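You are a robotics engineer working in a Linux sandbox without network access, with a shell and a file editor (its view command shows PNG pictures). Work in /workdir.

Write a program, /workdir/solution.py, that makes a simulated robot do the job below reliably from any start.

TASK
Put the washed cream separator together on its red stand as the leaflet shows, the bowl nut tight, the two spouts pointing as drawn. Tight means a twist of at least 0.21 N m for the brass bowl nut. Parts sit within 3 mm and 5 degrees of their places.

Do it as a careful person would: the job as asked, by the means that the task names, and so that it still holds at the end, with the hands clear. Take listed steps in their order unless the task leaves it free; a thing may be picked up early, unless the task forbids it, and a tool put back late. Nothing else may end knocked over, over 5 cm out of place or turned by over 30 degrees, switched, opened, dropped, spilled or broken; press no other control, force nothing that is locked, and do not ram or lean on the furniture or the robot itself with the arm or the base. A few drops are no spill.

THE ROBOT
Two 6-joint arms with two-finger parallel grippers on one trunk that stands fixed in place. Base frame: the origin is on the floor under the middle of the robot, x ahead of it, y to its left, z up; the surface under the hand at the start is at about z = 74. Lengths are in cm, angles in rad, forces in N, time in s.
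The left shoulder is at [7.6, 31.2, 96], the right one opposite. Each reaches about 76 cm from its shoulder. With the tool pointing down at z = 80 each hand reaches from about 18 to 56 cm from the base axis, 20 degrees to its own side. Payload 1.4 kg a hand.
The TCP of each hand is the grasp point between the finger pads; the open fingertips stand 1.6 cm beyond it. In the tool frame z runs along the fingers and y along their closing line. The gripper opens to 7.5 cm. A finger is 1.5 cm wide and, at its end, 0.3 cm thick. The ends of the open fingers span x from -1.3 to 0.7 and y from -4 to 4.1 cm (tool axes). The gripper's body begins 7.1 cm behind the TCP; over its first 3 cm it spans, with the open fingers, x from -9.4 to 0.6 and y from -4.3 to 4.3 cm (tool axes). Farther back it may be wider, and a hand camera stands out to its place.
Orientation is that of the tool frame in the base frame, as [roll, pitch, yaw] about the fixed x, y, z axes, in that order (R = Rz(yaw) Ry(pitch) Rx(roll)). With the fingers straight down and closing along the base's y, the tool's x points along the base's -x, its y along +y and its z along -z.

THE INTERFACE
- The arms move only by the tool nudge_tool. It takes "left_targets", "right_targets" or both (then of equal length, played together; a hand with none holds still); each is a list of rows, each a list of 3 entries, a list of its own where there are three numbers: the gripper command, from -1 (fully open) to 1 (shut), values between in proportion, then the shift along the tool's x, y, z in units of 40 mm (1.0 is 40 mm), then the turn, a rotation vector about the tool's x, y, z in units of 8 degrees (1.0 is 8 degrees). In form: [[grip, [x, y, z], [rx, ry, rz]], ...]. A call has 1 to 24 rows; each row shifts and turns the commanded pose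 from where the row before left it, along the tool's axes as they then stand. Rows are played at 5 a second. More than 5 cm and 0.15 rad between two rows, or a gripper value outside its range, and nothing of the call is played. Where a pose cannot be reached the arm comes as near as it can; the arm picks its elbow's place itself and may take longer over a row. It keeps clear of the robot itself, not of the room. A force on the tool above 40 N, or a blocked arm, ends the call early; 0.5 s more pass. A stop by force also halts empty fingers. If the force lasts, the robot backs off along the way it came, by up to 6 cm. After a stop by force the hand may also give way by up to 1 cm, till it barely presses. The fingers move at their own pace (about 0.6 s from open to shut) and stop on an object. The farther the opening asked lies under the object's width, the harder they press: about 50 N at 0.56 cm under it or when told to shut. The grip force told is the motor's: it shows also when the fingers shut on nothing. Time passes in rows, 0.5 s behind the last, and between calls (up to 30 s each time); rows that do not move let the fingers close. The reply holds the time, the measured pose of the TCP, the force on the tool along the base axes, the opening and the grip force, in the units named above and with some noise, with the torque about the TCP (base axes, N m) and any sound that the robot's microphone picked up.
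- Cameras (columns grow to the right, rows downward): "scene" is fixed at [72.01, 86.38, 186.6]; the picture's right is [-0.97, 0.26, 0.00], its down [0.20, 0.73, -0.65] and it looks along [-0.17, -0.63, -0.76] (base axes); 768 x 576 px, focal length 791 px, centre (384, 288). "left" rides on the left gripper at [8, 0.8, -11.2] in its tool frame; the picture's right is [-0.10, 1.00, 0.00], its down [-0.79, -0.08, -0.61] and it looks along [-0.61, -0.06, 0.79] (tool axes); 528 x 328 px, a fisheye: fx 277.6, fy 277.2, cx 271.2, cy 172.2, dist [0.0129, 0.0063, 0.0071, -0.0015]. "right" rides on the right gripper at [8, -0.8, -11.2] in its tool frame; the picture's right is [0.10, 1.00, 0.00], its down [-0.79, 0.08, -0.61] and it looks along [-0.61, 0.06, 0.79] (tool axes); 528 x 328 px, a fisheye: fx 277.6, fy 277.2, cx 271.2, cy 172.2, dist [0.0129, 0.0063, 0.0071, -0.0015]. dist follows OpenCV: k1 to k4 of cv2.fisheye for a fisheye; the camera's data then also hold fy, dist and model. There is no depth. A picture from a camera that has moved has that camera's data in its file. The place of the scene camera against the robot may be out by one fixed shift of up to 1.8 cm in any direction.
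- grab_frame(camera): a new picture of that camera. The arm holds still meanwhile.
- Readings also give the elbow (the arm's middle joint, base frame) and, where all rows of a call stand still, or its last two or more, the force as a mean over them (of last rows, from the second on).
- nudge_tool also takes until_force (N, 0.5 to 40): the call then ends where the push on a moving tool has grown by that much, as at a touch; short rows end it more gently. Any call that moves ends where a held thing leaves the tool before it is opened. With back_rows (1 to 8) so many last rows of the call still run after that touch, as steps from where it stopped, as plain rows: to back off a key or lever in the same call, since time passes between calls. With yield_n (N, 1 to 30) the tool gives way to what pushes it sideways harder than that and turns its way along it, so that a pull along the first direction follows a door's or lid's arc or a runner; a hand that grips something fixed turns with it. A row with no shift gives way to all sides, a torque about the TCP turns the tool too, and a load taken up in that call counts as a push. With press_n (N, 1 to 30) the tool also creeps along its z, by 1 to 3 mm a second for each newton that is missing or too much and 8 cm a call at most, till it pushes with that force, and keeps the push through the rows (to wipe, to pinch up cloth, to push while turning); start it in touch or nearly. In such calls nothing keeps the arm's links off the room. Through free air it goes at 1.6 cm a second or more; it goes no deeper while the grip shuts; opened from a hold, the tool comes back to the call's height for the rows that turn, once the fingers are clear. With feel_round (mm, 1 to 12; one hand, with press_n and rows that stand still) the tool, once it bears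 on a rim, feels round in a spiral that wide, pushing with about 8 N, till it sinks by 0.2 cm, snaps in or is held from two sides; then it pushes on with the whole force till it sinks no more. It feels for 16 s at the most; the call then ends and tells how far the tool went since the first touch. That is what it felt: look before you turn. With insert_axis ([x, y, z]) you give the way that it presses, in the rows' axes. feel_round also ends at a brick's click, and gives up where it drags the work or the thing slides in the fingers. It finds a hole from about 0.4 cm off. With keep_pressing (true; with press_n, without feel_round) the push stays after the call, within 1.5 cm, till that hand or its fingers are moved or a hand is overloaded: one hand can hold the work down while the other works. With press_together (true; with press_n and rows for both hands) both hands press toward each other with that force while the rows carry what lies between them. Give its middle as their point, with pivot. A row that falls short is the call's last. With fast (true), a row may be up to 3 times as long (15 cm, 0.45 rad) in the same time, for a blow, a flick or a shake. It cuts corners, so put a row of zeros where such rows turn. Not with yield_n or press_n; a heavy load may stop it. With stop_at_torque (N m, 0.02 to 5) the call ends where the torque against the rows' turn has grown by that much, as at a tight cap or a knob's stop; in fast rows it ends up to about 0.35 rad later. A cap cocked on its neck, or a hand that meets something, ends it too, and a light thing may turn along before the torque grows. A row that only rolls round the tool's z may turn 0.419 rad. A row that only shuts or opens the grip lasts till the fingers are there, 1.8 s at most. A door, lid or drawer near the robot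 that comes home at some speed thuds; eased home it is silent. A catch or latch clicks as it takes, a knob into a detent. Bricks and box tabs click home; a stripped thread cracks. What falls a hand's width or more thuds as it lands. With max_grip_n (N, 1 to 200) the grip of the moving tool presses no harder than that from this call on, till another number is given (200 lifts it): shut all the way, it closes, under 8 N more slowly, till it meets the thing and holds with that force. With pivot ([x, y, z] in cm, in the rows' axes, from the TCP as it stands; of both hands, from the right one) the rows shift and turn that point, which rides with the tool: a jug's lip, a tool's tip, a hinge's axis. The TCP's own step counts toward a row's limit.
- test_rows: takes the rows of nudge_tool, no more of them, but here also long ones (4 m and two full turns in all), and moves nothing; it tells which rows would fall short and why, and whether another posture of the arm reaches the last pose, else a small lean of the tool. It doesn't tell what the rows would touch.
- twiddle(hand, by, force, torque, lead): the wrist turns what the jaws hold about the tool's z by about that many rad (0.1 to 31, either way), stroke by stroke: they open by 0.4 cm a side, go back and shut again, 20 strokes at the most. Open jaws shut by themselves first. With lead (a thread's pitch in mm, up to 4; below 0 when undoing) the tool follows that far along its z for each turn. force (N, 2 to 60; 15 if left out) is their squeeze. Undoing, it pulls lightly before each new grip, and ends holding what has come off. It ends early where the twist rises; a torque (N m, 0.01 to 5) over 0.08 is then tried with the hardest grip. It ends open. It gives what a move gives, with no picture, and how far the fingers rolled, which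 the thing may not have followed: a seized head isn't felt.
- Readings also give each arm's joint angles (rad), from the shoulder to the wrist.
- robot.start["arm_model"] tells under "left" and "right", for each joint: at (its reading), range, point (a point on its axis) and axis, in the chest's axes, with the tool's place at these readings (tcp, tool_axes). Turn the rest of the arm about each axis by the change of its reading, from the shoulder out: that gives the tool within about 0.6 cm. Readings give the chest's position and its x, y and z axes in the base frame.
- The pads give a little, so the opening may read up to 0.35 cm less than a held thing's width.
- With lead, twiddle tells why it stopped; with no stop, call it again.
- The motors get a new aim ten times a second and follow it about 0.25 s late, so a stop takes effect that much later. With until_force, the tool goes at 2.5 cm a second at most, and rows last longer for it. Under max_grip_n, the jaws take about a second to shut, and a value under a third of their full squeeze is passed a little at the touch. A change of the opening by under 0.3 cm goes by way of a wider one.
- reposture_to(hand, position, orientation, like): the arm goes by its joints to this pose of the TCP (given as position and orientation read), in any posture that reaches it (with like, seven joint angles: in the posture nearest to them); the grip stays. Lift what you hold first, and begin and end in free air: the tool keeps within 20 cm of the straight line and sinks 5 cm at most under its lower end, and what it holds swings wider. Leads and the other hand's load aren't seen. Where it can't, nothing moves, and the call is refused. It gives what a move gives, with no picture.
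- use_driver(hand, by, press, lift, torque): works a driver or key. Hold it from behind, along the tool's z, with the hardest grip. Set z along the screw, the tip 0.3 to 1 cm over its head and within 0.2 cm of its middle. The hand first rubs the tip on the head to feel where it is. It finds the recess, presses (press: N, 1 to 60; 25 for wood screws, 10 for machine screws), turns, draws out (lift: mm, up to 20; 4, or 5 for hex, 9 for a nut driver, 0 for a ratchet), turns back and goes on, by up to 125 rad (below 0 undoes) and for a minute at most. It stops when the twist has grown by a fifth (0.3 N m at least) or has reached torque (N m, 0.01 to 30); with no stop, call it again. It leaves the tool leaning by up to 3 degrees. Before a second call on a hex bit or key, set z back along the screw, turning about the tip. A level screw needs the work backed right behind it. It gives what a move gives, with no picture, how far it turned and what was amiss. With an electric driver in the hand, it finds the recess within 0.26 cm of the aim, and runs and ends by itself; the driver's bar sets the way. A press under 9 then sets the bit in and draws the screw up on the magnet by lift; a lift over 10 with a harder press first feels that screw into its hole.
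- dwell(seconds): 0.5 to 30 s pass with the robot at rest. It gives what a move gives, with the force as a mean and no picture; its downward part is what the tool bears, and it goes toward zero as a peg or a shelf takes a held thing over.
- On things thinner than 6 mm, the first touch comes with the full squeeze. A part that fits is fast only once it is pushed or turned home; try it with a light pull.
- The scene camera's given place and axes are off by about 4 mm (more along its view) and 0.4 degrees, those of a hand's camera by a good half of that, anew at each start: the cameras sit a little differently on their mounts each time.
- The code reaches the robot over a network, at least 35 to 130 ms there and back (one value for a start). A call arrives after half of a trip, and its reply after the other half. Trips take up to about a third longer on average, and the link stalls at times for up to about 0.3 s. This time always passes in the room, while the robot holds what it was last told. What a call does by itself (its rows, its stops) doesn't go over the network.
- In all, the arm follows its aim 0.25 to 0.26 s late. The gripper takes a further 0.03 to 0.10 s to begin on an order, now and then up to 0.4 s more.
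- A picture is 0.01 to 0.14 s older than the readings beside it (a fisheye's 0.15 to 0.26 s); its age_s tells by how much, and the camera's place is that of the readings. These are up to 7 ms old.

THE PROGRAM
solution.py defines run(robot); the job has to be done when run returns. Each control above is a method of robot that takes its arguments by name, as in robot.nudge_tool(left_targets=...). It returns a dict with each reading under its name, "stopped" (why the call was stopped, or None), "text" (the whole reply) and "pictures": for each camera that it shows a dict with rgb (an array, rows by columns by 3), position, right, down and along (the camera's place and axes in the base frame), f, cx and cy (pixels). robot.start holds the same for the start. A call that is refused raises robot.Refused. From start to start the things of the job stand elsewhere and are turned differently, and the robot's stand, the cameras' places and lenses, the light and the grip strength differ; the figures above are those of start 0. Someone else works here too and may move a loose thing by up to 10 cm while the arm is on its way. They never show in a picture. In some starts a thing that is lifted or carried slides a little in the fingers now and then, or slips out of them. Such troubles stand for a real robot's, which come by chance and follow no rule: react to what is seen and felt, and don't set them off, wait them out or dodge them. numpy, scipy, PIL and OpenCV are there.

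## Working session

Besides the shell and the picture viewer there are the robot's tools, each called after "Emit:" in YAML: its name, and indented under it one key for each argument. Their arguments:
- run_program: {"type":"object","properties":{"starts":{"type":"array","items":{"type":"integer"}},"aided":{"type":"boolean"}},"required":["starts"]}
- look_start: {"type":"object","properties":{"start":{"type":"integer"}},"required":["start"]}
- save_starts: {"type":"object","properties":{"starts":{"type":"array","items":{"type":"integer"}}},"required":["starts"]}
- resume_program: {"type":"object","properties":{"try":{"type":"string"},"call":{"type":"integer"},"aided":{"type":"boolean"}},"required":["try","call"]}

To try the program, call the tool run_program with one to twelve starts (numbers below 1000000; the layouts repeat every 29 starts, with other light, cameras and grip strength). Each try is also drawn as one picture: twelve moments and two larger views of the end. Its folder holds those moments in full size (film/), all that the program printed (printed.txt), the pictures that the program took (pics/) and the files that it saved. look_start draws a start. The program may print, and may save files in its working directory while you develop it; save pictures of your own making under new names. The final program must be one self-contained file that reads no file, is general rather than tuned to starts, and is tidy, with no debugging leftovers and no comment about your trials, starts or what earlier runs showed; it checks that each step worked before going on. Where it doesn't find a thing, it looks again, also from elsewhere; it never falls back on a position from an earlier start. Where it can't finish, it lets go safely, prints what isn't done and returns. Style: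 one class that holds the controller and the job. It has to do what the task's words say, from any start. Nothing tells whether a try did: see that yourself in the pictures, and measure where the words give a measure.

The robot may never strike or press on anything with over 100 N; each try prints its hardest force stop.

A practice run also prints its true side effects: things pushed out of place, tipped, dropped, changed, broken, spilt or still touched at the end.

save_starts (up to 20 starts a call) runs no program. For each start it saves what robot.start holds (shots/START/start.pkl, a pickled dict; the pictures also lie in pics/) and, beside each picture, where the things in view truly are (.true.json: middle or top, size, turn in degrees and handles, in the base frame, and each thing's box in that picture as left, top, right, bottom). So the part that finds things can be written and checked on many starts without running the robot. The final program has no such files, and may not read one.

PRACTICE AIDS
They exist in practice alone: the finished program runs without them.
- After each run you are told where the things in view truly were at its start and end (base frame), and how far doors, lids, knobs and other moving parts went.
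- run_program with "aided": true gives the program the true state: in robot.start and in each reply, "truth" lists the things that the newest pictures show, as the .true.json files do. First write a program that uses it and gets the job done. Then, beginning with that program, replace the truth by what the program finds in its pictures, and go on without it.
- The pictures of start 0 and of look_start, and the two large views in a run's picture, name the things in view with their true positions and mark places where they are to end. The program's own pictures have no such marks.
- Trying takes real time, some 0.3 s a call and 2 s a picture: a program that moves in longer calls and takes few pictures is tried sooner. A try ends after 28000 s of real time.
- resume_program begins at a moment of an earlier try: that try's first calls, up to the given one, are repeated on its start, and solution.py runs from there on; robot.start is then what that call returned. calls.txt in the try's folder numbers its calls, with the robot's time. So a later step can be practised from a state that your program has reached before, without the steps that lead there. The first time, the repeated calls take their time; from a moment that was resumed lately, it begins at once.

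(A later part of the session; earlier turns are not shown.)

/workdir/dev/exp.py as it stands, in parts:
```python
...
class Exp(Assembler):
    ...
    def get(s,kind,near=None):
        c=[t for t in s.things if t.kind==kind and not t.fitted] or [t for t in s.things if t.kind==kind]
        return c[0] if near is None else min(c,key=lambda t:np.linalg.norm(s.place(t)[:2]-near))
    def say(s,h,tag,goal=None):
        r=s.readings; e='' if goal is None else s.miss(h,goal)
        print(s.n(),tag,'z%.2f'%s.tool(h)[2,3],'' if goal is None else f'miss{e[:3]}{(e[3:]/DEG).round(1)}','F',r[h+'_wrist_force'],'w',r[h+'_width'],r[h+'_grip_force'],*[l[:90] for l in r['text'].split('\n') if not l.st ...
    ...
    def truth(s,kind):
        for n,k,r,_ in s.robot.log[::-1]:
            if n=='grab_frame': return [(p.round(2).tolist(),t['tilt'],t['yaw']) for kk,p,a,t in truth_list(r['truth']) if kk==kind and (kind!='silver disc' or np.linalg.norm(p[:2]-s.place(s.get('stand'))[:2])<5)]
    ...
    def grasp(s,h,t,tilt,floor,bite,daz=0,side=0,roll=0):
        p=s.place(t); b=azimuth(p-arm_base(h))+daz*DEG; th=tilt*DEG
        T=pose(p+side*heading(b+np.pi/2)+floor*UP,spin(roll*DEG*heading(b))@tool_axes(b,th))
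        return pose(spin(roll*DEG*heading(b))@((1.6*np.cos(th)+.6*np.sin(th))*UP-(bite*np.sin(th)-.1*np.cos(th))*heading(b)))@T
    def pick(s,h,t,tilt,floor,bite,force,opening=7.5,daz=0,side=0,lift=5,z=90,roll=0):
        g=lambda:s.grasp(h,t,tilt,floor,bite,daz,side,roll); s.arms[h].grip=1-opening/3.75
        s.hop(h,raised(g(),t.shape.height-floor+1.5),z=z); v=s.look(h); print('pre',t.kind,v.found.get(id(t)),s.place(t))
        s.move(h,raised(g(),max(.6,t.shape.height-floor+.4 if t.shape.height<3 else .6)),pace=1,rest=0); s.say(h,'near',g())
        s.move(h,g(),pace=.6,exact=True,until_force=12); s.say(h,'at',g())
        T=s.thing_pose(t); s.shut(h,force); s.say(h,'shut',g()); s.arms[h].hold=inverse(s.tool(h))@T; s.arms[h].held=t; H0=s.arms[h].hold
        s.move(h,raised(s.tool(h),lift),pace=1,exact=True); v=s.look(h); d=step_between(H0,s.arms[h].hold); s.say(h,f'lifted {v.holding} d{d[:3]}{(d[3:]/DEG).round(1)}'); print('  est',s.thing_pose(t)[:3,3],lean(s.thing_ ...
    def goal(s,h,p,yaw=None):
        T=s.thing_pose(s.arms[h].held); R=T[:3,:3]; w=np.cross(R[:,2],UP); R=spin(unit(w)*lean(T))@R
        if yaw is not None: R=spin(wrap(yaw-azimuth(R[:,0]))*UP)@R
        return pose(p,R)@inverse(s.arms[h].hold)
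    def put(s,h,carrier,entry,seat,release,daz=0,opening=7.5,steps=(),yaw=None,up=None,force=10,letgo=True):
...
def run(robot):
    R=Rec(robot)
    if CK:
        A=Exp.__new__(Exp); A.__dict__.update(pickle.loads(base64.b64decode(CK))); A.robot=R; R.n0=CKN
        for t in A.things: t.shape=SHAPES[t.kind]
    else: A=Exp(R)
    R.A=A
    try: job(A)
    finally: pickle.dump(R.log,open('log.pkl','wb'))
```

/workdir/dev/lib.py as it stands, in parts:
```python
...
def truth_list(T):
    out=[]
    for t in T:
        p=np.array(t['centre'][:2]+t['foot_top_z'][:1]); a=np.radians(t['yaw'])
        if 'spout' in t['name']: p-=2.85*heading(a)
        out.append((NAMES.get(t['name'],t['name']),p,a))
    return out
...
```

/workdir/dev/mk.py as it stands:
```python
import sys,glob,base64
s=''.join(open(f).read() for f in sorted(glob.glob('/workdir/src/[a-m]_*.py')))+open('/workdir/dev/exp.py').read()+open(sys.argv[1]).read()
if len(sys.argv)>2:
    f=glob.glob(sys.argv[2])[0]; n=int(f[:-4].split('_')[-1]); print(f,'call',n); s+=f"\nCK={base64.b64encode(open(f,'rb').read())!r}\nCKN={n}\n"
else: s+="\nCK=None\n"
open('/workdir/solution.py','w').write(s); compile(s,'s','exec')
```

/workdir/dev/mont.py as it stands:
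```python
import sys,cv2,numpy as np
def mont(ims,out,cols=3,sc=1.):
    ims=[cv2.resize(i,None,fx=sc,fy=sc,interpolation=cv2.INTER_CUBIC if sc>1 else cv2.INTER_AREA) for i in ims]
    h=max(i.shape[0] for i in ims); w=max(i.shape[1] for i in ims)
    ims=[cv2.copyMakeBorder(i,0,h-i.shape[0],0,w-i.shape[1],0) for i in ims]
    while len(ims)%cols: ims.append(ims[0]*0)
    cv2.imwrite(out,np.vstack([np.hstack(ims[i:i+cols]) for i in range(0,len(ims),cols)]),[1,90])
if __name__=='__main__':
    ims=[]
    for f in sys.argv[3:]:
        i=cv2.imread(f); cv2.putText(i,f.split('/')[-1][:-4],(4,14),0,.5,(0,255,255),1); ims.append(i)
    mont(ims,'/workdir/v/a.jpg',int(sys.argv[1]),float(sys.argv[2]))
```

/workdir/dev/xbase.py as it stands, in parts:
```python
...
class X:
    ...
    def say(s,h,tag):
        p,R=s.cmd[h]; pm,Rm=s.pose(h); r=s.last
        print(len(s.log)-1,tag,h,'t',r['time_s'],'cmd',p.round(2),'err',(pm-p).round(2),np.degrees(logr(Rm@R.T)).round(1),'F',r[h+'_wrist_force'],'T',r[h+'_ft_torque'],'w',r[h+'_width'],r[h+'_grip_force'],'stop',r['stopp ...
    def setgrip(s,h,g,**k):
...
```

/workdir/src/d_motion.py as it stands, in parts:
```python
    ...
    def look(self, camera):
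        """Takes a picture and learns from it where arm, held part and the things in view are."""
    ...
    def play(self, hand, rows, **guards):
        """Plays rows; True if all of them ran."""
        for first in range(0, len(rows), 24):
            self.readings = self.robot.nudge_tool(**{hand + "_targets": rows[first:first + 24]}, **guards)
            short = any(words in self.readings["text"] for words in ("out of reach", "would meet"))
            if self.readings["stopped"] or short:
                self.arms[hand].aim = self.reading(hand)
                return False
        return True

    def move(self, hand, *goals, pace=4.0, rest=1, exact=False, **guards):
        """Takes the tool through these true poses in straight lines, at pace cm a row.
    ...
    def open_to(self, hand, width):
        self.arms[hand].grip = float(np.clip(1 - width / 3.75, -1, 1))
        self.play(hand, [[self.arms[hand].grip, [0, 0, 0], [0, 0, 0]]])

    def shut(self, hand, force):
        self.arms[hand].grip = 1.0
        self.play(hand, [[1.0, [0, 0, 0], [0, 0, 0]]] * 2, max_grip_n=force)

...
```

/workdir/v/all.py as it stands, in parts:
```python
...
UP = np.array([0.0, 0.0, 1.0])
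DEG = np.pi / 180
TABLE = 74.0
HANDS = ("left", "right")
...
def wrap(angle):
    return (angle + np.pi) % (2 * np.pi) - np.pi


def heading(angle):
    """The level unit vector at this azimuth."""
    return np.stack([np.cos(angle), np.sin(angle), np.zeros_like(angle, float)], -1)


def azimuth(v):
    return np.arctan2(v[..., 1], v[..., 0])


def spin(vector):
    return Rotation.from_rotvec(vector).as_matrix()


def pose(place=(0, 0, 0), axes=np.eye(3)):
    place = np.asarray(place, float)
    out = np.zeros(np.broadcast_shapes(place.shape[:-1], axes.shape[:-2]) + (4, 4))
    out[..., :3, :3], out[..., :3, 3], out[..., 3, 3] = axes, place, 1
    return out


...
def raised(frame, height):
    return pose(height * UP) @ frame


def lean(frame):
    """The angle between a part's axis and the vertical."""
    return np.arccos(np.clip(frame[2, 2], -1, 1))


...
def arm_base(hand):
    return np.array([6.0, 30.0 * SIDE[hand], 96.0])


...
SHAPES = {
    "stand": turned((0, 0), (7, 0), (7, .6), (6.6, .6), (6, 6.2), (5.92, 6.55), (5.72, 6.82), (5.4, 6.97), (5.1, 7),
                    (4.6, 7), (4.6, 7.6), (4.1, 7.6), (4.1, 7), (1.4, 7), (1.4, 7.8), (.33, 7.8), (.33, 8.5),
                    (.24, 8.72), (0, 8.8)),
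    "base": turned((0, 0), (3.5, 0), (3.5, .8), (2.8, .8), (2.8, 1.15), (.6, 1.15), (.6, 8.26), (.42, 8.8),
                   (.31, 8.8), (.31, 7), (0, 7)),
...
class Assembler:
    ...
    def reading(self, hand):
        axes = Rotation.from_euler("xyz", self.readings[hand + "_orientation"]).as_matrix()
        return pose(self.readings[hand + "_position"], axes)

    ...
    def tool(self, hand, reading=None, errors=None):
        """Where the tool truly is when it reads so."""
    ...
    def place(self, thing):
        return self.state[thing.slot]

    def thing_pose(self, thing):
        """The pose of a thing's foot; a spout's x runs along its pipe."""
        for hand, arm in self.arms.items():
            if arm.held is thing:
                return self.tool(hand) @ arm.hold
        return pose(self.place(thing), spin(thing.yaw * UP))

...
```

Emit:
resume_program:
  try: "014_start5"
  call: 223
  aided: true

```text
start 5: the program ran to its end; ended at 472 s after 24 calls; force stops 1, the hardest at 46 N; side effects: none; picture: runs/015_start5/film.png
truly, at the start (base frame, cm): bowl base middle [48.2, -12.8, 78.4], turned 62.0 degrees; black sealing ring middle [31.8, 5.8, 75.6], turned -80.0 degrees; disc holder middle [32.8, -5.8, 76.3], turned 18.0 degrees; silver disc middle [30.4, 40.9, 77.7], turned -89.0 degrees; silver disc middle [30.5, 32.5, 77.7], turned -89.0 degrees; silver disc middle [30.9, 15.7, 77.7], turned -89.0 degrees; silver disc middle [38.8, 41.1, 77.7], turned -89.0 degrees; silver disc middle [38.9, 32.7, 77.7], turned -89.0 degrees; silver disc middle [39.1, 24.3, 77.7], turned -89.0 degrees; brass disc middle [30.7, 24.1, 78.2], turned -89.0 degrees; bowl hood middle [60.6, 5.4, 77.0], turned -150.0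 degrees; white milk spout middle [54.9, 28.0, 77.3], turned 89.0 degrees; yellow cream spout middle [38.1, -32.6, 76.0], turned 10.0 degrees; blue float chamber middle [62.6, -13.6, 75.8], turned 77.0 degrees; orange float middle [52.9, -26.3, 75.0], turned -127.0 degrees; milk tank middle [70.0, -33.3, 78.2], turned -8.0 degrees
truly, at the end (base frame, cm): bowl base middle [48.0, 3.0, 86.2], turned 53.0 degrees; black sealing ring middle [48.0, 3.0, 82.8], turned -116.0 degrees; silver disc middle [47.9, 3.0, 84.3], turned 141.0 degrees; silver disc middle [33.6, 20.3, 78.3], turned -128.0 degrees; silver disc middle [23.1, 7.9, 79.0], turned -125.0 degrees; silver disc middle [40.6, 19.9, 77.1], turned 19.0 degrees; silver disc middle [37.3, 20.1, 77.8], turned -131.0 degrees; silver disc middle [34.7, 8.7, 79.1], turned -127.0 degrees; brass disc middle [28.6, 14.3, 79.1], turned -143.0 degrees; bowl hood middle [47.9, 2.9, 86.1], turned -166.0 degrees; white milk spout middle [55.8, 28.4, 77.3], turned 91.0 degrees; yellow cream spout middle [38.1, -32.6, 76.0], turned 10.0 degrees; blue float chamber middle [62.6, -13.6, 75.8], turned 77.0 degrees; orange float middle [52.9, -26.3, 75.0], turned -127.0 degrees; milk tank middle [70.0, -33.3, 78.2], turned -8.0 degrees; black tank stopper middle [29.1, 2.6, 81.9], turned -163.0 degrees
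pre nut True [ 35.42 -12.93  74.  ]
226 near z76.76 miss[ 0.14  0.14 -0.83][ 1.2 -0.7  0.3] F [-0.7, 0.3, 2.6] w 4.46 0.1
227 at z75.88 miss[-0.09  0.09  0.05][-0.1 -0.2  0.2] F [-1.2, 1.0, 2.6] w 4.46 0.0
228 shut z75.91 miss[-0.14  0.01  0.02][-0.  -0.   0.1] F [-0.7, -0.6, 1.6] w 2.86 9.1
230 lifted True d[-0.06 -0.07  0.1 ][-0.  -0.3  0. ] z80.79  F [0.6, 0.5, -2.5] w 2.9 9.7
  est [ 35.49 -12.97  78.82] 0.08067912557739484 true []
hover True [-0.    0.02 -0.05] [-0.1  0.7  0.1] est [48.32  2.83 91.35] true [] axis [48.    2.95]
233 down z93.14 miss[0.03 0.07 0.29][ 0.7 -0.5 -0.3] F [8.2, 4.2, 0.9] w 2.89 8.7
234 down z92.75 miss[0.07 0.08 0.02][-0.1  0.1 -0. ] F [6.0, 4.1, 1.0] w 2.89 9.0
235 in 16.4 z92.58 miss[-0.01 -0.   -0.25][-0.1  0.3  0. ] F [3.4, 2.4, 1.4] w 2.89 9.0
236 in 16.2 z92.18 miss[-0.06 -0.03 -0.06][-0.3  0.2 -0.1] F [-0.9, -0.7, -0.5] w 2.89 9.4 stopped in row 3 (right hand): the force on the tool changed by as much as was asked; the 
 held True [47.99  2.96 90.36] 0.5 true []
CK nut0 237
238 press 15.9 z92.14 miss[ 0.03  0.02 -0.29][0.2 0.5 0.1] F [7.1, 5.3, 1.2] w 2.89 9.3 stopped in row 2 (right hand): the force on the tool changed by as much as was asked; the 
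[47.98  2.92 90.19]
239 press 15.6 z92.11 miss[ 0.01  0.07 -0.56][-0.2  0.8  0.1] F [6.6, 3.4, 2.4] w 2.89 8.8 stopped in row 3 (right hand): the force on the tool changed by as much as was asked; the 
[48.02  2.89 90.16]
[48.    2.88 90.19]
241 turn 0 z92.94 miss[ 0.24  0.11 -0.91][-2.   0.6 -0.8] F [6.2, 3.9, -1.5] w 2.86 14.4
[-0.03, -0.02, -0.01] [47.75  2.83 91.  ]
242 turn 1 z93.02 miss[ 0.28  0.08 -0.98][-2.1  0.2 -1.1] F [4.8, 3.2, -0.7] w 2.86 14.5
[0.03, 0.03, 0.04] [47.68  2.88 91.07]
243 turn 2 z93.56 miss[ 0.23 -0.01 -1.52][-2.6  0.6 -0.9] F [-6.1, -5.0, -1.7] w 2.86 14.7
[0.06, 0.0, 0.04] [47.72  3.01 91.62]
244 turn 3 z93.50 miss[ 0.18 -0.12 -1.46][-2.7  0.8 -0.9] F [-5.3, -5.7, -2.8] w 2.86 14.2
[0.07, -0.02, 0.04] [47.77  3.15 91.55]
True [47.68  3.15 91.52] [([48.0, 3.0, 81.8], 0, 53.0)] [([48.0, 2.9, 83.1], 0, -166.0)]
True [47.66  3.06 91.6 ]
CK nut1 247
```

View /workdir/runs/015_start5/film.png

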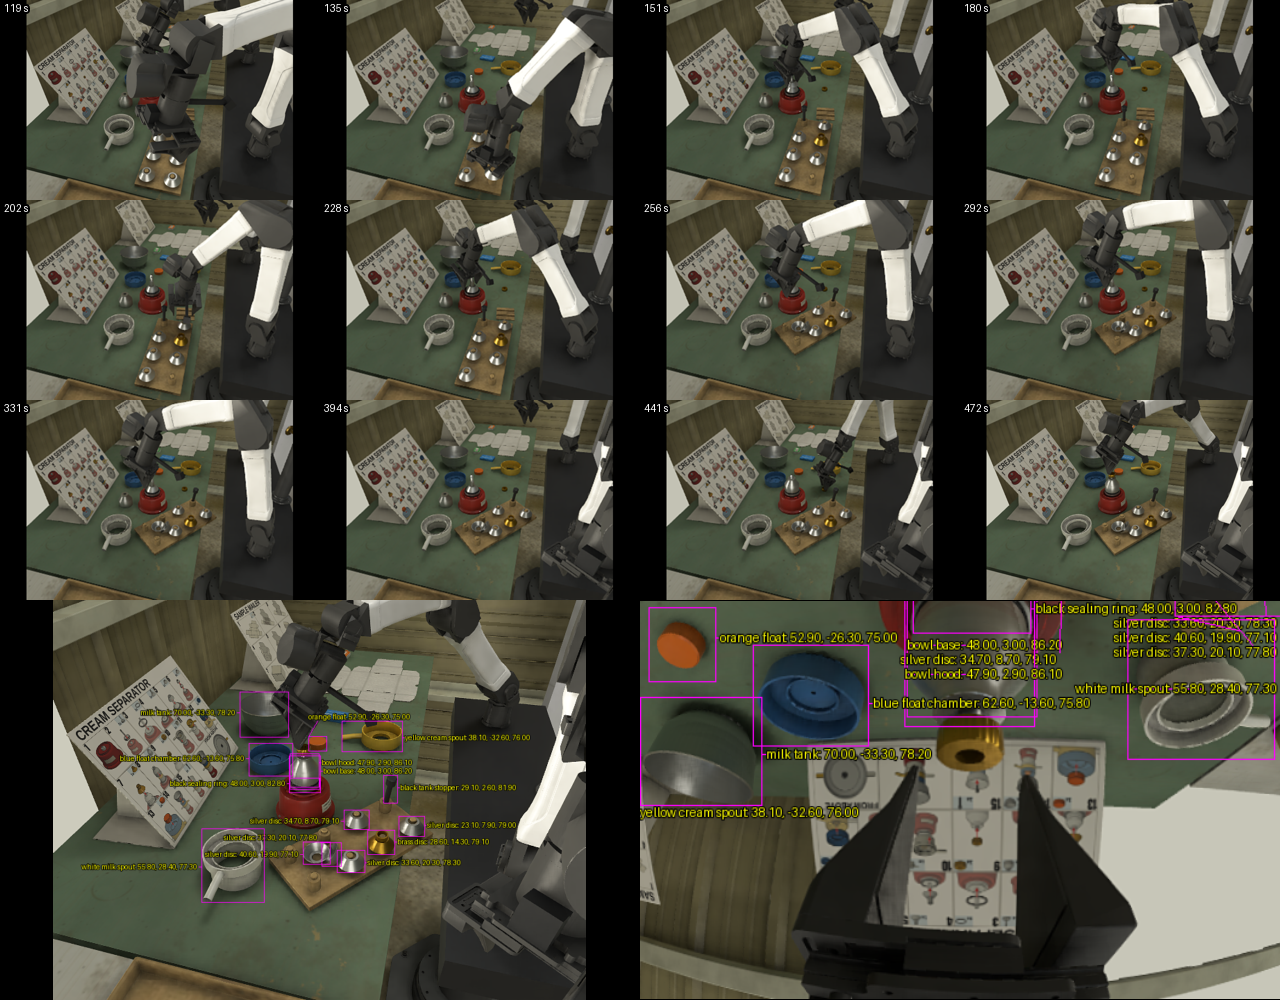

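```bash
cd /workdir/runs; for r in 011_start5 014_start5 015_start5; do echo $r; sed -n '60,70p;222,226p' $r/calls.txt | cut -c1-150; done
```

```text
011_start5
60 114.2 s nudge_tool
61 115.7 s nudge_tool
62 115.7 s grab_frame
63 118.6 s nudge_tool
64 120.7 s nudge_tool
65 120.7 s grab_frame
014_start5
60 114.2 s nudge_tool
61 115.7 s nudge_tool
62 115.7 s grab_frame
63 118.6 s nudge_tool
64 120.7 s nudge_tool
65 118.9 s grab_frame
66 122.0 s nudge_tool
67 123.8 s nudge_tool
68 126.8 s nudge_tool
69 126.8 s grab_frame
70 128.3 s nudge_tool
222 431.2 s nudge_tool
223 431.2 s grab_frame
015_start5
60 114.2 s nudge_tool
61 115.7 s nudge_tool
62 115.7 s grab_frame
63 118.6 s nudge_tool
64 120.7 s nudge_tool
65 118.9 s grab_frame
66 122.0 s nudge_tool
67 123.8 s nudge_tool
68 126.8 s nudge_tool
69 126.8 s grab_frame
70 128.4 s nudge_tool
222 433.3 s nudge_tool
223 433.4 s grab_frame
224 438.6 s nudge_tool
225 438.6 s grab_frame
226 440.6 s nudge_tool
```

```bash
cd /workdir/dev; cat > w1.py <<'E'
from lib import *
L=pickle.load(open('../runs/015_start5/log.pkl','rb'))
for i,(n,k,r,_) in enumerate(L):
    if i+223>=234 and n=='nudge_tool':
        rows=k['right_targets']; print(i+223,len(rows),'sum',4*np.sum([x[1] for x in rows],0),8*np.sum([x[2] for x in rows],0),{a:b for a,b in k.items() if 'targets' not in a},'t',r['time_s'],r['right_position'],r['right_orientation'],r['right_joint angles'],*[l for l in r['text'].split('\n') if not l.startswith(('left','right_','right j','chest','time'))])
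ims=[r['pictures']['right']['rgb'][...,::-1] for n,k,r,_ in L if n=='grab_frame'][2:]
ims=[cv2.resize((255*(i[20:230,140:400]/255.)**.6).astype(np.uint8),None,fx=2,fy=2,interpolation=cv2.INTER_CUBIC) for i in ims]
ims+=[0*ims[0]]*(6-len(ims))
cv2.imwrite('../v/a.jpg',np.vstack([np.hstack(ims[:3]),np.hstack(ims[3:6])]))
E
python w1.py
```

```text
234 2 sum [ 0.13 -0.03  0.34] [ 0.24 -0.83 -0.2 ] {} t 453.8 [47.71, 2.7, 92.93] [3.079, 0.564, -1.827] [0.586, 0.843, 0.0, 0.866, 1.031, 1.157, -0.661] stops so far: 1, the hardest at 46 N
235 3 sum [ 0.17 -0.07  0.4 ] [-0.05  0.07  0.04] {'until_force': 8} t 455.1 [47.79, 2.78, 92.75] [3.083, 0.565, -1.825] [0.586, 0.843, 0.0, 0.873, 1.021, 1.157, -0.661] stops so far: 1, the hardest at 46 N
236 3 sum [ 0.26 -0.02  0.37] [-0.22  0.13  0.14] {'until_force': 8} t 456.5 [47.85, 2.81, 92.36] [3.08, 0.569, -1.825] [0.585, 0.843, 0.0, 0.89, 1.005, 1.155, -0.661] stops so far: 1, the hardest at 46 N stopped in row 3 (right hand): the force on the tool changed by as much as was asked; the commanded pose now lies on the row's line, as far along as the tool got
238 9 sum [-0.52  0.14 -0.72] [-0.21 -1.95 -0.36] {'until_force': 8} t 458.9 [47.84, 2.78, 92.19] [3.082, 0.567, -1.825] [0.585, 0.841, 0.0, 0.901, 0.995, 1.157, -0.661] stops so far: 1, the hardest at 46 N stopped in row 2 (right hand): the force on the tool changed by as much as was asked; the commanded pose now lies on the row's line, as far along as the tool got
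239 9 sum [-0.47  0.13 -0.6 ] [-0.29 -2.06 -0.32] {'until_force': 8} t 460.2 [47.87, 2.73, 92.16] [3.084, 0.576, -1.826] [0.583, 0.829, 0.0, 0.925, 0.976, 1.152, -0.661] stops so far: 1, the hardest at 46 N stopped in row 3 (right hand): the force on the tool changed by as much as was asked; the commanded pose now lies on the row's line, as far along as the tool got
241 7 sum [-0.68  0.17 -0.92] [10.38 -1.87 16.32] {} t 463.5 [47.64, 2.64, 92.89] [3.065, 0.591, -2.166] [0.604, 0.703, 0.0, 1.136, 0.768, 1.295, -0.319] stops so far: 1, the hardest at 46 N
242 7 sum [ 0.02 -0.01  0.1 ] [10.39  0.04 17.04] {} t 465.6 [47.63, 2.7, 92.88] [3.047, 0.562, -2.518] [0.639, 0.682, 0.0, 1.169, 0.726, 1.485, 0.014] stops so far: 1, the hardest at 46 N
243 7 sum [ 0.02 -0.    0.08] [10.43  0.03 17.23] {} t 467.7 [47.7, 2.81, 93.34] [3.039, 0.541, -2.876] [0.672, 0.7, 0.0, 1.114, 0.787, 1.681, 0.349] stops so far: 1, the hardest at 46 N
244 7 sum [ 0.03 -0.01  0.06] [10.49  0.06 17.39] {} t 469.8 [47.75, 2.92, 93.21] [3.044, 0.513, 3.056] [0.703, 0.782, 0.0, 0.958, 0.956, 1.852, 0.7] stops so far: 1, the hardest at 46 N
246 1 sum [0 0 0] [0 0 0] {} t 472.2 [47.75, 2.9, 93.31] [3.047, 0.515, 3.056] [0.705, 0.784, 0.0, 0.951, 0.962, 1.857, 0.7] stops so far: 1, the hardest at 46 N
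```

View /workdir/v/a.jpg

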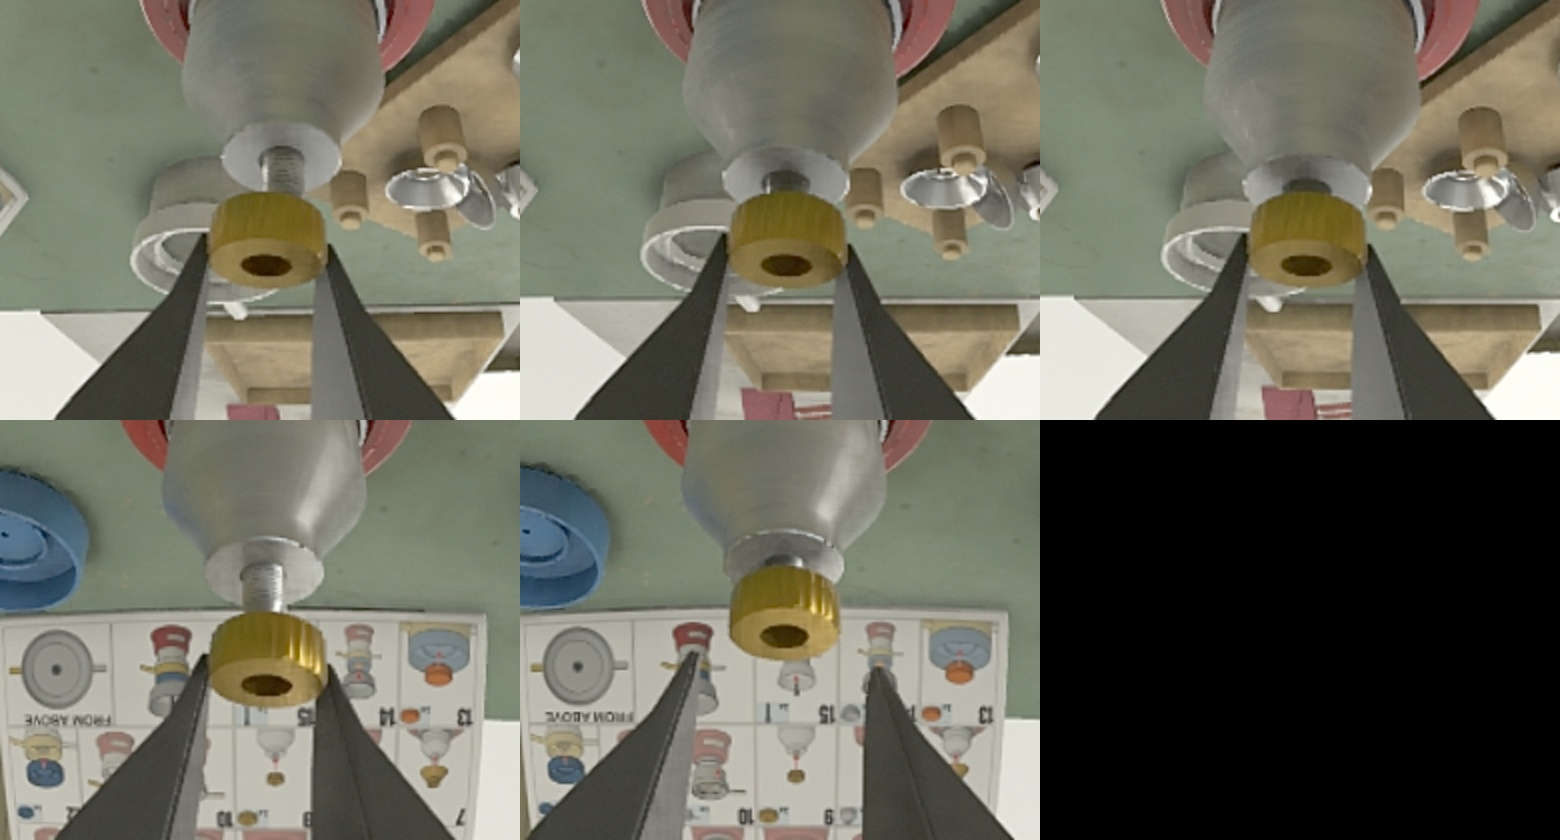

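```bash
cd /workdir; python - <<'E'
s=open('src/d_motion.py').read()
s=s.replace("self.arms[hand].aim = self.reading(hand)\n","self.arms[hand].aim, self.arms[hand].lead = self.reading(hand), np.zeros(6)\n")
open('src/d_motion.py','w').write(s)
s=open('dev/exp.py').read()
s=s.replace("        for t in A.things: t.shape=SHAPES[t.kind]\n","        for t in A.things: t.shape=SHAPES[t.kind]\n        A.readings=robot.start\n        for h in HANDS: A.arms[h].aim=A.reading(h)\n")
open('dev/exp.py','w').write(s)
E
cd dev; cat > j4.py <<'E'
def job(A):
    st=A.get('stand'); base=A.get('base'); h='right'; nut=A.get('nut')
    A.pick(h,nut,30,.25,.3,15,opening=4.5,z=95)
    A.put(h,base,16.6,16,16.2,daz=45,steps=(16.4,),letgo=False,force=20)
    P=lambda z:np.r_[A.place(base)[:2],TABLE+z]
    g=A.goal(h,P(15.85)); A.move(h,g,pace=.15,exact=None,rest=3); A.say(h,f'press',g); print(A.thing_pose(nut)[:3,3])
    g0=g
    about=lambda a,g:pose(P(0),spin(-a*DEG*UP))@pose(-P(0))@g
    for s in range(12):
        gs=[about(a,g) for a in range(10,91,10)]
        ok=A.move(h,*gs,exact=None,rest=3,stop_at_torque=.4); A.say(h,f'turn {s}',gs[-1])
        v=A.look(h); T=A.thing_pose(nut); print('   ',A.readings[h+'_ft_torque'],v.holding,T[:3,3],round(lean(T)/DEG,1),A.truth('base'),A.truth('hood'))
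        A.open_to(h,4.2); g=raised(g0,T[2,3]-P(15.85)[2])
        A.move(h,*[about(a,g) for a in range(80,-1,-10)],exact=False); A.move(h,g,exact=True); A.shut(h,15); g=raised(g,-.15)
E
python mk.py j4.py '../runs/014_start5/ck_hood_*.pkl'
```

```text
../runs/014_start5/ck_hood_223.pkl call 223
```

Emit:
resume_program:
  try: "014_start5"
  call: 223
  aided: true

```text
start 5: the program ran to its end; ended at 641 s after 87 calls; force stops 0; side effects: sep nut is still touched; picture: runs/016_start5/film.png
truly, at the start (base frame, cm): bowl base middle [48.2, -12.8, 78.4], turned 62.0 degrees; black sealing ring middle [31.8, 5.8, 75.6], turned -80.0 degrees; disc holder middle [32.8, -5.8, 76.3], turned 18.0 degrees; silver disc middle [30.4, 40.9, 77.7], turned -89.0 degrees; silver disc middle [30.5, 32.5, 77.7], turned -89.0 degrees; silver disc middle [30.9, 15.7, 77.7], turned -89.0 degrees; silver disc middle [38.8, 41.1, 77.7], turned -89.0 degrees; silver disc middle [38.9, 32.7, 77.7], turned -89.0 degrees; silver disc middle [39.1, 24.3, 77.7], turned -89.0 degrees; brass disc middle [30.7, 24.1, 78.2], turned -89.0 degrees; bowl hood middle [60.6, 5.4, 77.0], turned -150.0 degrees; white milk spout middle [54.9, 28.0, 77.3], turned 89.0 degrees; yellow cream spout middle [38.1, -32.6, 76.0], turned 10.0 degrees; blue float chamber middle [62.6, -13.6, 75.8], turned 77.0 degrees; orange float middle [52.9, -26.3, 75.0], turned -127.0 degrees; milk tank middle [70.0, -33.3, 78.2], turned -8.0 degrees
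truly, at the end (base frame, cm): bowl base middle [48.0, 3.0, 86.2], turned 47.0 degrees; black sealing ring middle [48.0, 2.9, 82.9], turned -123.0 degrees; silver disc middle [33.6, 20.3, 78.3], turned -128.0 degrees; silver disc middle [23.1, 7.9, 79.0], turned -125.0 degrees; silver disc middle [40.6, 19.9, 77.1], turned 19.0 degrees; silver disc middle [37.3, 20.1, 77.8], turned -131.0 degrees; silver disc middle [34.7, 8.7, 79.1], turned -127.0 degrees; brass disc middle [28.6, 14.3, 79.1], turned -143.0 degrees; bowl hood middle [48.0, 2.9, 86.1], turned -173.0 degrees; white milk spout middle [55.8, 28.4, 77.3], turned 91.0 degrees; yellow cream spout middle [38.1, -32.6, 76.0], turned 10.0 degrees; blue float chamber middle [62.6, -13.6, 75.8], turned 77.0 degrees; orange float middle [52.9, -26.3, 75.0], turned -127.0 degrees; milk tank middle [70.0, -33.3, 78.2], turned -8.0 degrees; black tank stopper middle [29.1, 2.6, 81.9], turned -163.0 degrees; brass bowl nut middle [47.9, 3.0, 90.5], turned -49.0 degrees
4
[48.01  3.06 90.07]
239 turn 0 z92.11 miss[ 0.01 -0.18 -0.32][-0.4  0.2 -0.1] F [-5.1, -6.5, -4.5] w 2.84 14.4
    [0.08, -0.05, 0.02] True [47.8   3.07 90.16] 0.4 [([47.9, 3.0, 81.8], 0, -16.0)] [([47.9, 2.9, 83.2], 0, 124.0)]
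245 turn 1 z92.16 miss[-0.13 -0.01 -0.21][-0.2  0.3 -0.7] F [-6.0, -5.5, -0.6] w 2.87 14.3
    [-0.01, -0.02, 0.02] True [48.18  2.95 89.98] 1.5 [([48.1, 3.0, 81.8], 1, -60.0)] [([48.0, 2.9, 83.1], 1, 80.0)]
251 turn 2 z91.82 miss[-0.12 -0.15 -0.04][-0.2  0.  -0.7] F [-4.8, -5.7, -0.2] w 2.84 13.3
    [0.06, -0.04, 0.06] True [48.09  3.06 89.97] 1.0 [([48.0, 3.0, 81.8], 0, -108.0)] [([48.0, 3.1, 83.1], 0, 32.0)]
257 turn 3 z91.74 miss[-0.04 -0.14  0.03][-0.5 -0.2 -0.8] F [-6.5, -5.1, 0.1] w 2.84 10.9
    [0.08, -0.04, 0.0] True [48.01  3.08 90.  ] 0.9 [([48.0, 3.0, 81.8], 0, -159.0)] [([48.0, 3.1, 83.1], 0, -18.0)]
263 turn 4 z91.79 miss[ 0.08 -0.13  0.  ][-0.2 -0.5 -0.8] F [1.8, 0.2, 0.8] w 2.88 9.3
    [0.02, 0.08, 0.04] True [47.92  3.03 89.97] 0.8 [([47.9, 3.0, 81.8], 0, 132.0)] [([48.0, 3.0, 83.1], 0, -88.0)]
269 turn 5 z91.98 miss[-0.14 -0.06 -0.21][-0.3  0.3 -0.9] F [-3.6, -4.2, 0.4] w 2.89 9.9
    [0.01, 0.04, 0.06] True [48.12  2.93 89.91] 0.7 [([48.0, 3.0, 81.8], 0, 80.0)] [([48.1, 3.0, 83.1], 0, -139.0)]
275 turn 6 z91.73 miss[-0.04 -0.03 -0.03][-0.2  0.2 -0.6] F [-0.3, -1.3, 0.0] w 2.86 10.4
    [-0.01, 0.02, 0.06] True [47.96  2.97 89.9 ] 0.4 [([47.9, 3.0, 81.8], 0, 22.0)] [([48.0, 2.9, 83.1], 0, 163.0)]
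281 turn 7 z91.69 miss[-0.08 -0.03  0.01][-0.1  0.3 -0.6] F [4.0, 2.8, 3.9] w 2.86 9.5
    [0.02, 0.04, 0.05] True [47.97  2.97 89.92] 0.9 [([47.9, 3.0, 81.8], 0, -39.0)] [([47.9, 2.9, 83.1], 0, 102.0)]
287 turn 8 z91.70 miss[-0.05 -0.08  0.01][-0.  -0.2 -0.4] F [-4.9, -5.7, -0.8] w 2.86 9.8
    [0.07, -0.06, 0.03] True [47.94  2.98 89.89] 0.7 [([47.9, 3.0, 81.8], 0, -116.0)] [([47.8, 3.0, 83.1], 0, 25.0)]
293 turn 9 z91.70 miss[ 0.05 -0.07 -0.01][-0.3 -0.3 -0.9] F [1.1, 0.5, -0.1] w 2.86 10.9
    [0.0, 0.08, 0.07] True [47.83  2.97 89.92] 0.4 [([47.9, 3.0, 81.8], 1, 178.0)] [([47.9, 3.1, 83.1], 1, -42.0)]
299 turn 10 z91.83 miss[-0.13 -0.07 -0.12][-0.3 -0.  -1.1] F [-0.8, -2.8, -0.1] w 2.86 10.4
    [-0.04, -0.03, 0.04] True [48.04  2.97 89.87] 1.0 [([48.0, 3.0, 81.8], 0, 124.0)] [([48.1, 3.1, 83.1], 0, -95.0)]
305 turn 11 z91.62 miss[ 0.06 -0.07  0.04][ 0.  -0.4 -0.6] F [-5.1, -5.9, -0.3] w 2.88 10.1
    [0.06, -0.03, 0.05] True [47.85  2.97 89.9 ] 0.8 [([47.9, 3.0, 81.8], 1, 47.0)] [([48.0, 2.9, 83.1], 1, -173.0)]
```

```bash
cd /workdir/dev; cat > j4.py <<'E'
def job(A):
    st=A.get('stand'); base=A.get('base'); h='right'; nut=A.get('nut'); hood=A.get('hood'); o='left'
    A.pick(h,nut,30,.25,.3,15,opening=4.5,z=95)
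    A.put(h,base,16.6,16,16.2,daz=45,steps=(16.4,),letgo=False,force=20)
    P=lambda z:np.r_[A.place(base)[:2],TABLE+z]
    g=A.goal(h,P(15.85)); A.move(h,g,pace=.15,exact=None,rest=3); A.say(h,f'press',g); print(A.thing_pose(nut)[:3,3])
    G=lambda back:pose(-back*heading(azimuth(P(0)-arm_base(o))-30*DEG))@A.grasp(o,hood,65,.5,.4,daz=-30)
    A.arms[o].grip=-1
    A.move(o,raised(G(12),8),G(8),G(4.5),rest=3); A.say(o,'pre',G(4.5)); A.look(o)
    A.move(o,G(3.5),pace=.5,exact=True); A.move(o,G(0),pace=.7,exact=True); A.say(o,'in',G(0)); A.look(o);  A.move(o,G(0),pace=.7,exact=True); A.shut(o,25); A.say(o,'shut',G(0))
    g0=g
    about=lambda a,g:pose(P(0),spin(-a*DEG*UP))@pose(-P(0))@g
    for s in range(19):
        gs=[about(a,g) for a in range(10,81,10)]
        ok=A.move(h,*gs,exact=None,rest=3,stop_at_torque=.35); A.say(h,f'turn {s}',gs[-1])
        v=A.look(h); T=A.thing_pose(nut); print('   ',A.readings[h+'_ft_torque'][2],A.readings[o+'_ft_torque'][2],v.holding,T[:3,3],round(lean(T)/DEG,1),A.truth('base'),A.truth('hood'),A.truth('brass bowl nut'))
        a0=int(wrap(azimuth(g[:3,1])-azimuth(A.tool(h)[:3,1]))/DEG)
        A.open_to(h,4.2); g=raised(g0,T[2,3]-P(15.85)[2])
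        if not ok: break
        A.move(h,*[about(a,g) for a in range(a0,-1,-10)],exact=False); A.move(h,g,exact=True); A.shut(h,20); g=raised(g,-.15)
E
python mk.py j4.py '../runs/014_start5/ck_hood_*.pkl'
```

```text
../runs/014_start5/ck_hood_223.pkl call 223
```

Emit:
resume_program:
  try: "014_start5"
  call: 223
  aided: true

```text
start 5: the program ran to its end; ended at 480 s after 26 calls; force stops 0; side effects: sep hood is still touched; sep nut is still touched; picture: runs/017_start5/film.png
truly, at the start (base frame, cm): bowl base middle [48.2, -12.8, 78.4], turned 62.0 degrees; black sealing ring middle [31.8, 5.8, 75.6], turned -80.0 degrees; disc holder middle [32.8, -5.8, 76.3], turned 18.0 degrees; silver disc middle [30.4, 40.9, 77.7], turned -89.0 degrees; silver disc middle [30.5, 32.5, 77.7], turned -89.0 degrees; silver disc middle [30.9, 15.7, 77.7], turned -89.0 degrees; silver disc middle [38.8, 41.1, 77.7], turned -89.0 degrees; silver disc middle [38.9, 32.7, 77.7], turned -89.0 degrees; silver disc middle [39.1, 24.3, 77.7], turned -89.0 degrees; brass disc middle [30.7, 24.1, 78.2], turned -89.0 degrees; bowl hood middle [60.6, 5.4, 77.0], turned -150.0 degrees; white milk spout middle [54.9, 28.0, 77.3], turned 89.0 degrees; yellow cream spout middle [38.1, -32.6, 76.0], turned 10.0 degrees; blue float chamber middle [62.6, -13.6, 75.8], turned 77.0 degrees; orange float middle [52.9, -26.3, 75.0], turned -127.0 degrees; milk tank middle [70.0, -33.3, 78.2], turned -8.0 degrees
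truly, at the end (base frame, cm): bowl base middle [48.3, 2.5, 86.3], turned 71.0 degrees; black sealing ring middle [48.1, 2.9, 83.0], turned -99.0 degrees; silver disc middle [33.6, 20.3, 78.3], turned -128.0 degrees; silver disc middle [23.1, 7.9, 79.0], turned -125.0 degrees; silver disc middle [40.6, 19.9, 77.1], turned 19.0 degrees; silver disc middle [37.3, 20.1, 77.8], turned -131.0 degrees; silver disc middle [34.7, 8.7, 79.1], turned -127.0 degrees; brass disc middle [28.6, 14.3, 79.1], turned -143.0 degrees; bowl hood middle [48.3, 2.5, 86.2], turned -148.0 degrees; white milk spout middle [55.8, 28.4, 77.3], turned 91.0 degrees; yellow cream spout middle [38.1, -32.6, 76.0], turned 10.0 degrees; blue float chamber middle [62.6, -13.6, 75.8], turned 77.0 degrees; milk tank middle [70.0, -33.3, 78.2], turned -8.0 degrees; black tank stopper middle [29.1, 2.6, 81.9], turned -163.0 degrees; brass bowl nut middle [48.6, 2.0, 90.7], turned -84.0 degrees; ring rest middle [31.9, 5.7, 74.7], turned -80.0 degrees
pre nut True [ 35.42 -12.93  74.  ]
226 near z77.73 miss[ 0.3  -0.04 -1.79][ 0.2 -0.1  0.1] F [0.0, -0.4, 2.7] w 4.49 0.1
227 at z75.92 miss[-0.07  0.13  0.01][-0.3 -0.   0.3] F [1.3, 1.4, -0.9] w 4.49 0.1
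228 shut z75.92 miss[-0.07  0.08  0.01][-0.1 -0.1  0.1] F [-0.1, -0.3, 1.0] w 2.88 9.7
230 lifted True d[-0.13 -0.07  0.14][ 0.1 -0.3  0. ] z80.73  F [-0.2, -0.1, -3.4] w 2.88 10.1
  est [ 35.55 -13.    78.74] 0.03332361236839193 true []
hover True [ 0.03  0.01 -0.03] [ 0.1  0.1 -0.1] est [47.98  2.63 92.31] true [] axis [48.    2.95]
233 down z93.49 miss[ 0.01  0.07 -0.01][ 0.1  0.6 -0. ] F [8.4, 4.2, 1.0] w 2.88 10.1
234 down z93.20 miss[-0.21 -0.07 -0.37][-0.5  0.4 -0. ] F [-7.0, -3.5, -2.7] w 2.88 9.9
235 in 16.4 z92.40 miss[ 0.12 -0.15 -0.03][-0.3 -0.1 -0.2] F [-5.5, -3.2, -2.2] w 2.88 9.7
236 in 16.2 z92.25 miss[-0.05 -0.08 -0.08][-0.3 -0.1  0.2] F [-6.1, -3.2, -2.0] w 2.88 10.1
 held True [47.93  3.1  90.38] 0.4 true []
238 press z92.01 miss[-0.04 -0.12 -0.18][-0.2 -0.1 -0. ] F [6.0, 4.6, 3.7] w 2.88 9.9
[48.03  3.08 90.03]
240 pre z84.95 miss[0.53 0.09 0.01][ 0.2 -0.2  0.5] F [-3.9, 1.0, 1.5] w 7.49 0.1
243 in z84.83 miss[ 0.16 -0.06  0.03][0.2 0.1 0.1] F [-7.3, 8.4, 2.6] w 7.49 0.2
246 shut z84.60 miss[0.16 0.09 0.25][-0.1 -0.7  0.7] F [-7.7, 7.0, 0.3] w 6.33 24.7
247 turn 0 z92.04 miss[-0.36  0.86 -0.21][  1.2  -0.3 -47.6] F [4.5, 1.3, 2.4] w 2.96 12.3 stopped in row 8 (right hand): the torque grew by the amount asked; the commanded pose is 
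    0.03 -0.06 True [48.39  2.26 90.25] 6.5 [([48.3, 2.5, 81.4], 7, 71.0)] [([48.3, 2.5, 82.9], 7, -148.0)] [([48.5, 2.1, 89.9], 7, -84.0)]
```

```bash
cd /workdir/runs; cut -c1-230 017_start5/printed.txt | sed -n '13,40p'
```

```text
238 press z92.01 miss[-0.04 -0.12 -0.18][-0.2 -0.1 -0. ] F [6.0, 4.6, 3.7] w 2.88 9.9
[48.03  3.08 90.03]
240 pre z84.95 miss[0.53 0.09 0.01][ 0.2 -0.2  0.5] F [-3.9, 1.0, 1.5] w 7.49 0.1
243 in z84.83 miss[ 0.16 -0.06  0.03][0.2 0.1 0.1] F [-7.3, 8.4, 2.6] w 7.49 0.2
246 shut z84.60 miss[0.16 0.09 0.25][-0.1 -0.7  0.7] F [-7.7, 7.0, 0.3] w 6.33 24.7
247 turn 0 z92.04 miss[-0.36  0.86 -0.21][  1.2  -0.3 -47.6] F [4.5, 1.3, 2.4] w 2.96 12.3 stopped in row 8 (right hand): the torque grew by the amount asked; the commanded pose is 
    0.03 -0.06 True [48.39  2.26 90.25] 6.5 [([48.3, 2.5, 81.4], 7, 71.0)] [([48.3, 2.5, 82.9], 7, -148.0)] [([48.5, 2.1, 89.9], 7, -84.0)]
```

View /workdir/runs/017_start5/film.png

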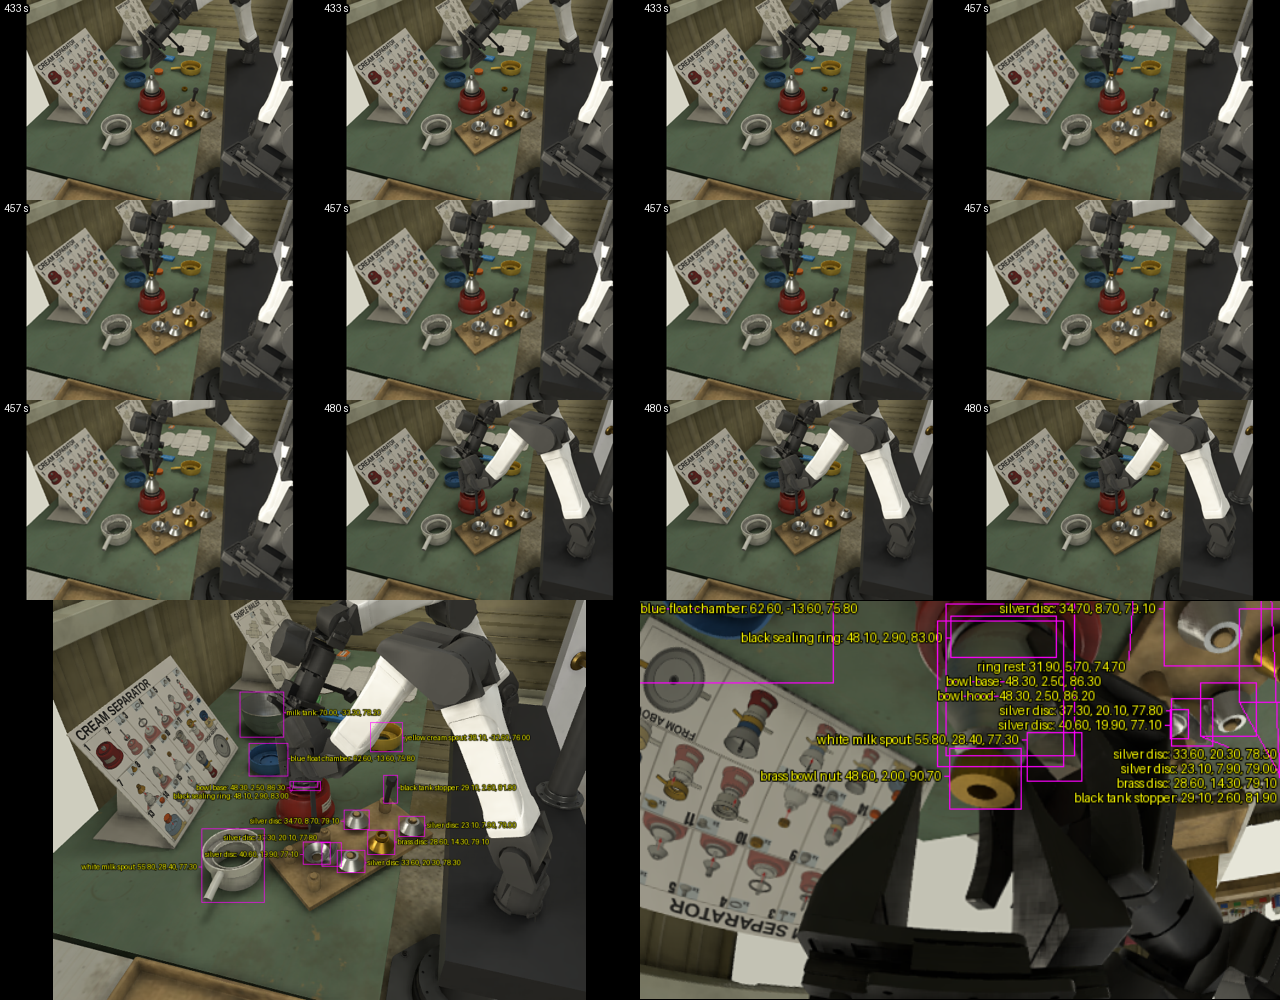

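```bash
cd /workdir/dev; cat > w1.py <<'E'
from lib import *
L=pickle.load(open('../runs/017_start5/log.pkl','rb'))
ims=[list(r['pictures'].values())[0]['rgb'][...,::-1] for n,k,r,_ in L if n=='grab_frame'][-3:]
for n,k,r,_ in L[-12:]:
    if n=='grab_frame': print([(t[0],t[1],) for t in truth_list(r['truth']) if t[0] in('base','hood')],[t['tilt'] for t in r['truth'] if t['name']=='bowl base'])
    else: print(n,r['time_s'],r['left_wrist_force'],r['left_ft_torque'],r['right_wrist_force'],r['right_ft_torque'],[l for l in r['text'].split('\n') if not l.startswith(('left_','left j','right_','right j','chest','time'))])
ims=[(255*(i/255.)**.6).astype(np.uint8) for i in ims]
cv2.imwrite('../v/a.jpg',np.hstack(ims))
E
python w1.py
```

```text
nudge_tool 459.8 [0.6, 0.5, -0.4] [0.02, -0.04, -0.03] [6.0, 4.6, 3.7] [-0.07, -0.04, 0.0] ['stops so far: 1, the hardest at 46 N']
nudge_tool 465.3 [-2.8, 0.8, 1.5] [0.01, 0.02, 0.0] [3.9, 3.0, 1.8] [-0.1, -0.04, -0.02] ['stops so far: 1, the hardest at 46 N']
nudge_tool 466.1 [-3.9, 1.0, 1.5] [0.03, 0.05, -0.03] [3.1, 2.1, 2.5] [-0.11, 0.01, -0.03] ['stops so far: 1, the hardest at 46 N']
[('base', array([48. ,  3. , 81.8])), ('hood', array([48. ,  3. , 83.1]))] [0]
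nudge_tool 468.6 [-3.5, 1.0, 1.6] [-0.01, -0.05, -0.02] [3.3, 2.2, 2.9] [-0.08, 0.0, -0.03] ['stops so far: 1, the hardest at 46 N']
nudge_tool 470.4 [-7.3, 8.4, 2.6] [-0.75, -0.46, -0.14] [-3.2, -7.3, 0.2] [0.45, 0.25, 0.1] ['stops so far: 1, the hardest at 46 N']
[('base', array([48.2,  2.5, 81.4])), ('hood', array([48.3,  2.5, 82.8]))] [7]
nudge_tool 472.3 [-4.5, 7.3, 0.5] [-0.83, -0.53, -0.09] [-2.9, -7.4, 0.4] [0.38, 0.32, 0.07] ['stops so far: 1, the hardest at 46 N']
nudge_tool 473.7 [-7.7, 7.0, 0.3] [-0.73, -0.74, 0.02] [-1.8, -6.7, 0.5] [0.4, 0.5, 0.1] ['stops so far: 1, the hardest at 46 N']
nudge_tool 477.3 [-0.1, 3.1, -0.3] [-0.23, -0.11, -0.06] [4.5, 1.3, 2.4] [0.09, 0.11, 0.03] ['stops so far: 1, the hardest at 46 N', 'stopped in row 8 (right hand): the torque grew by the amount asked; the commanded pose is now the measured one']
[('base', array([48.3,  2.5, 81.4])), ('hood', array([48.3,  2.5, 82.9]))] [7]
nudge_tool 479.7 [-1.2, 3.5, 0.0] [-0.37, -0.27, -0.1] [0.4, -3.9, 0.0] [0.18, 0.15, 0.12] ['stops so far: 1, the hardest at 46 N']
```

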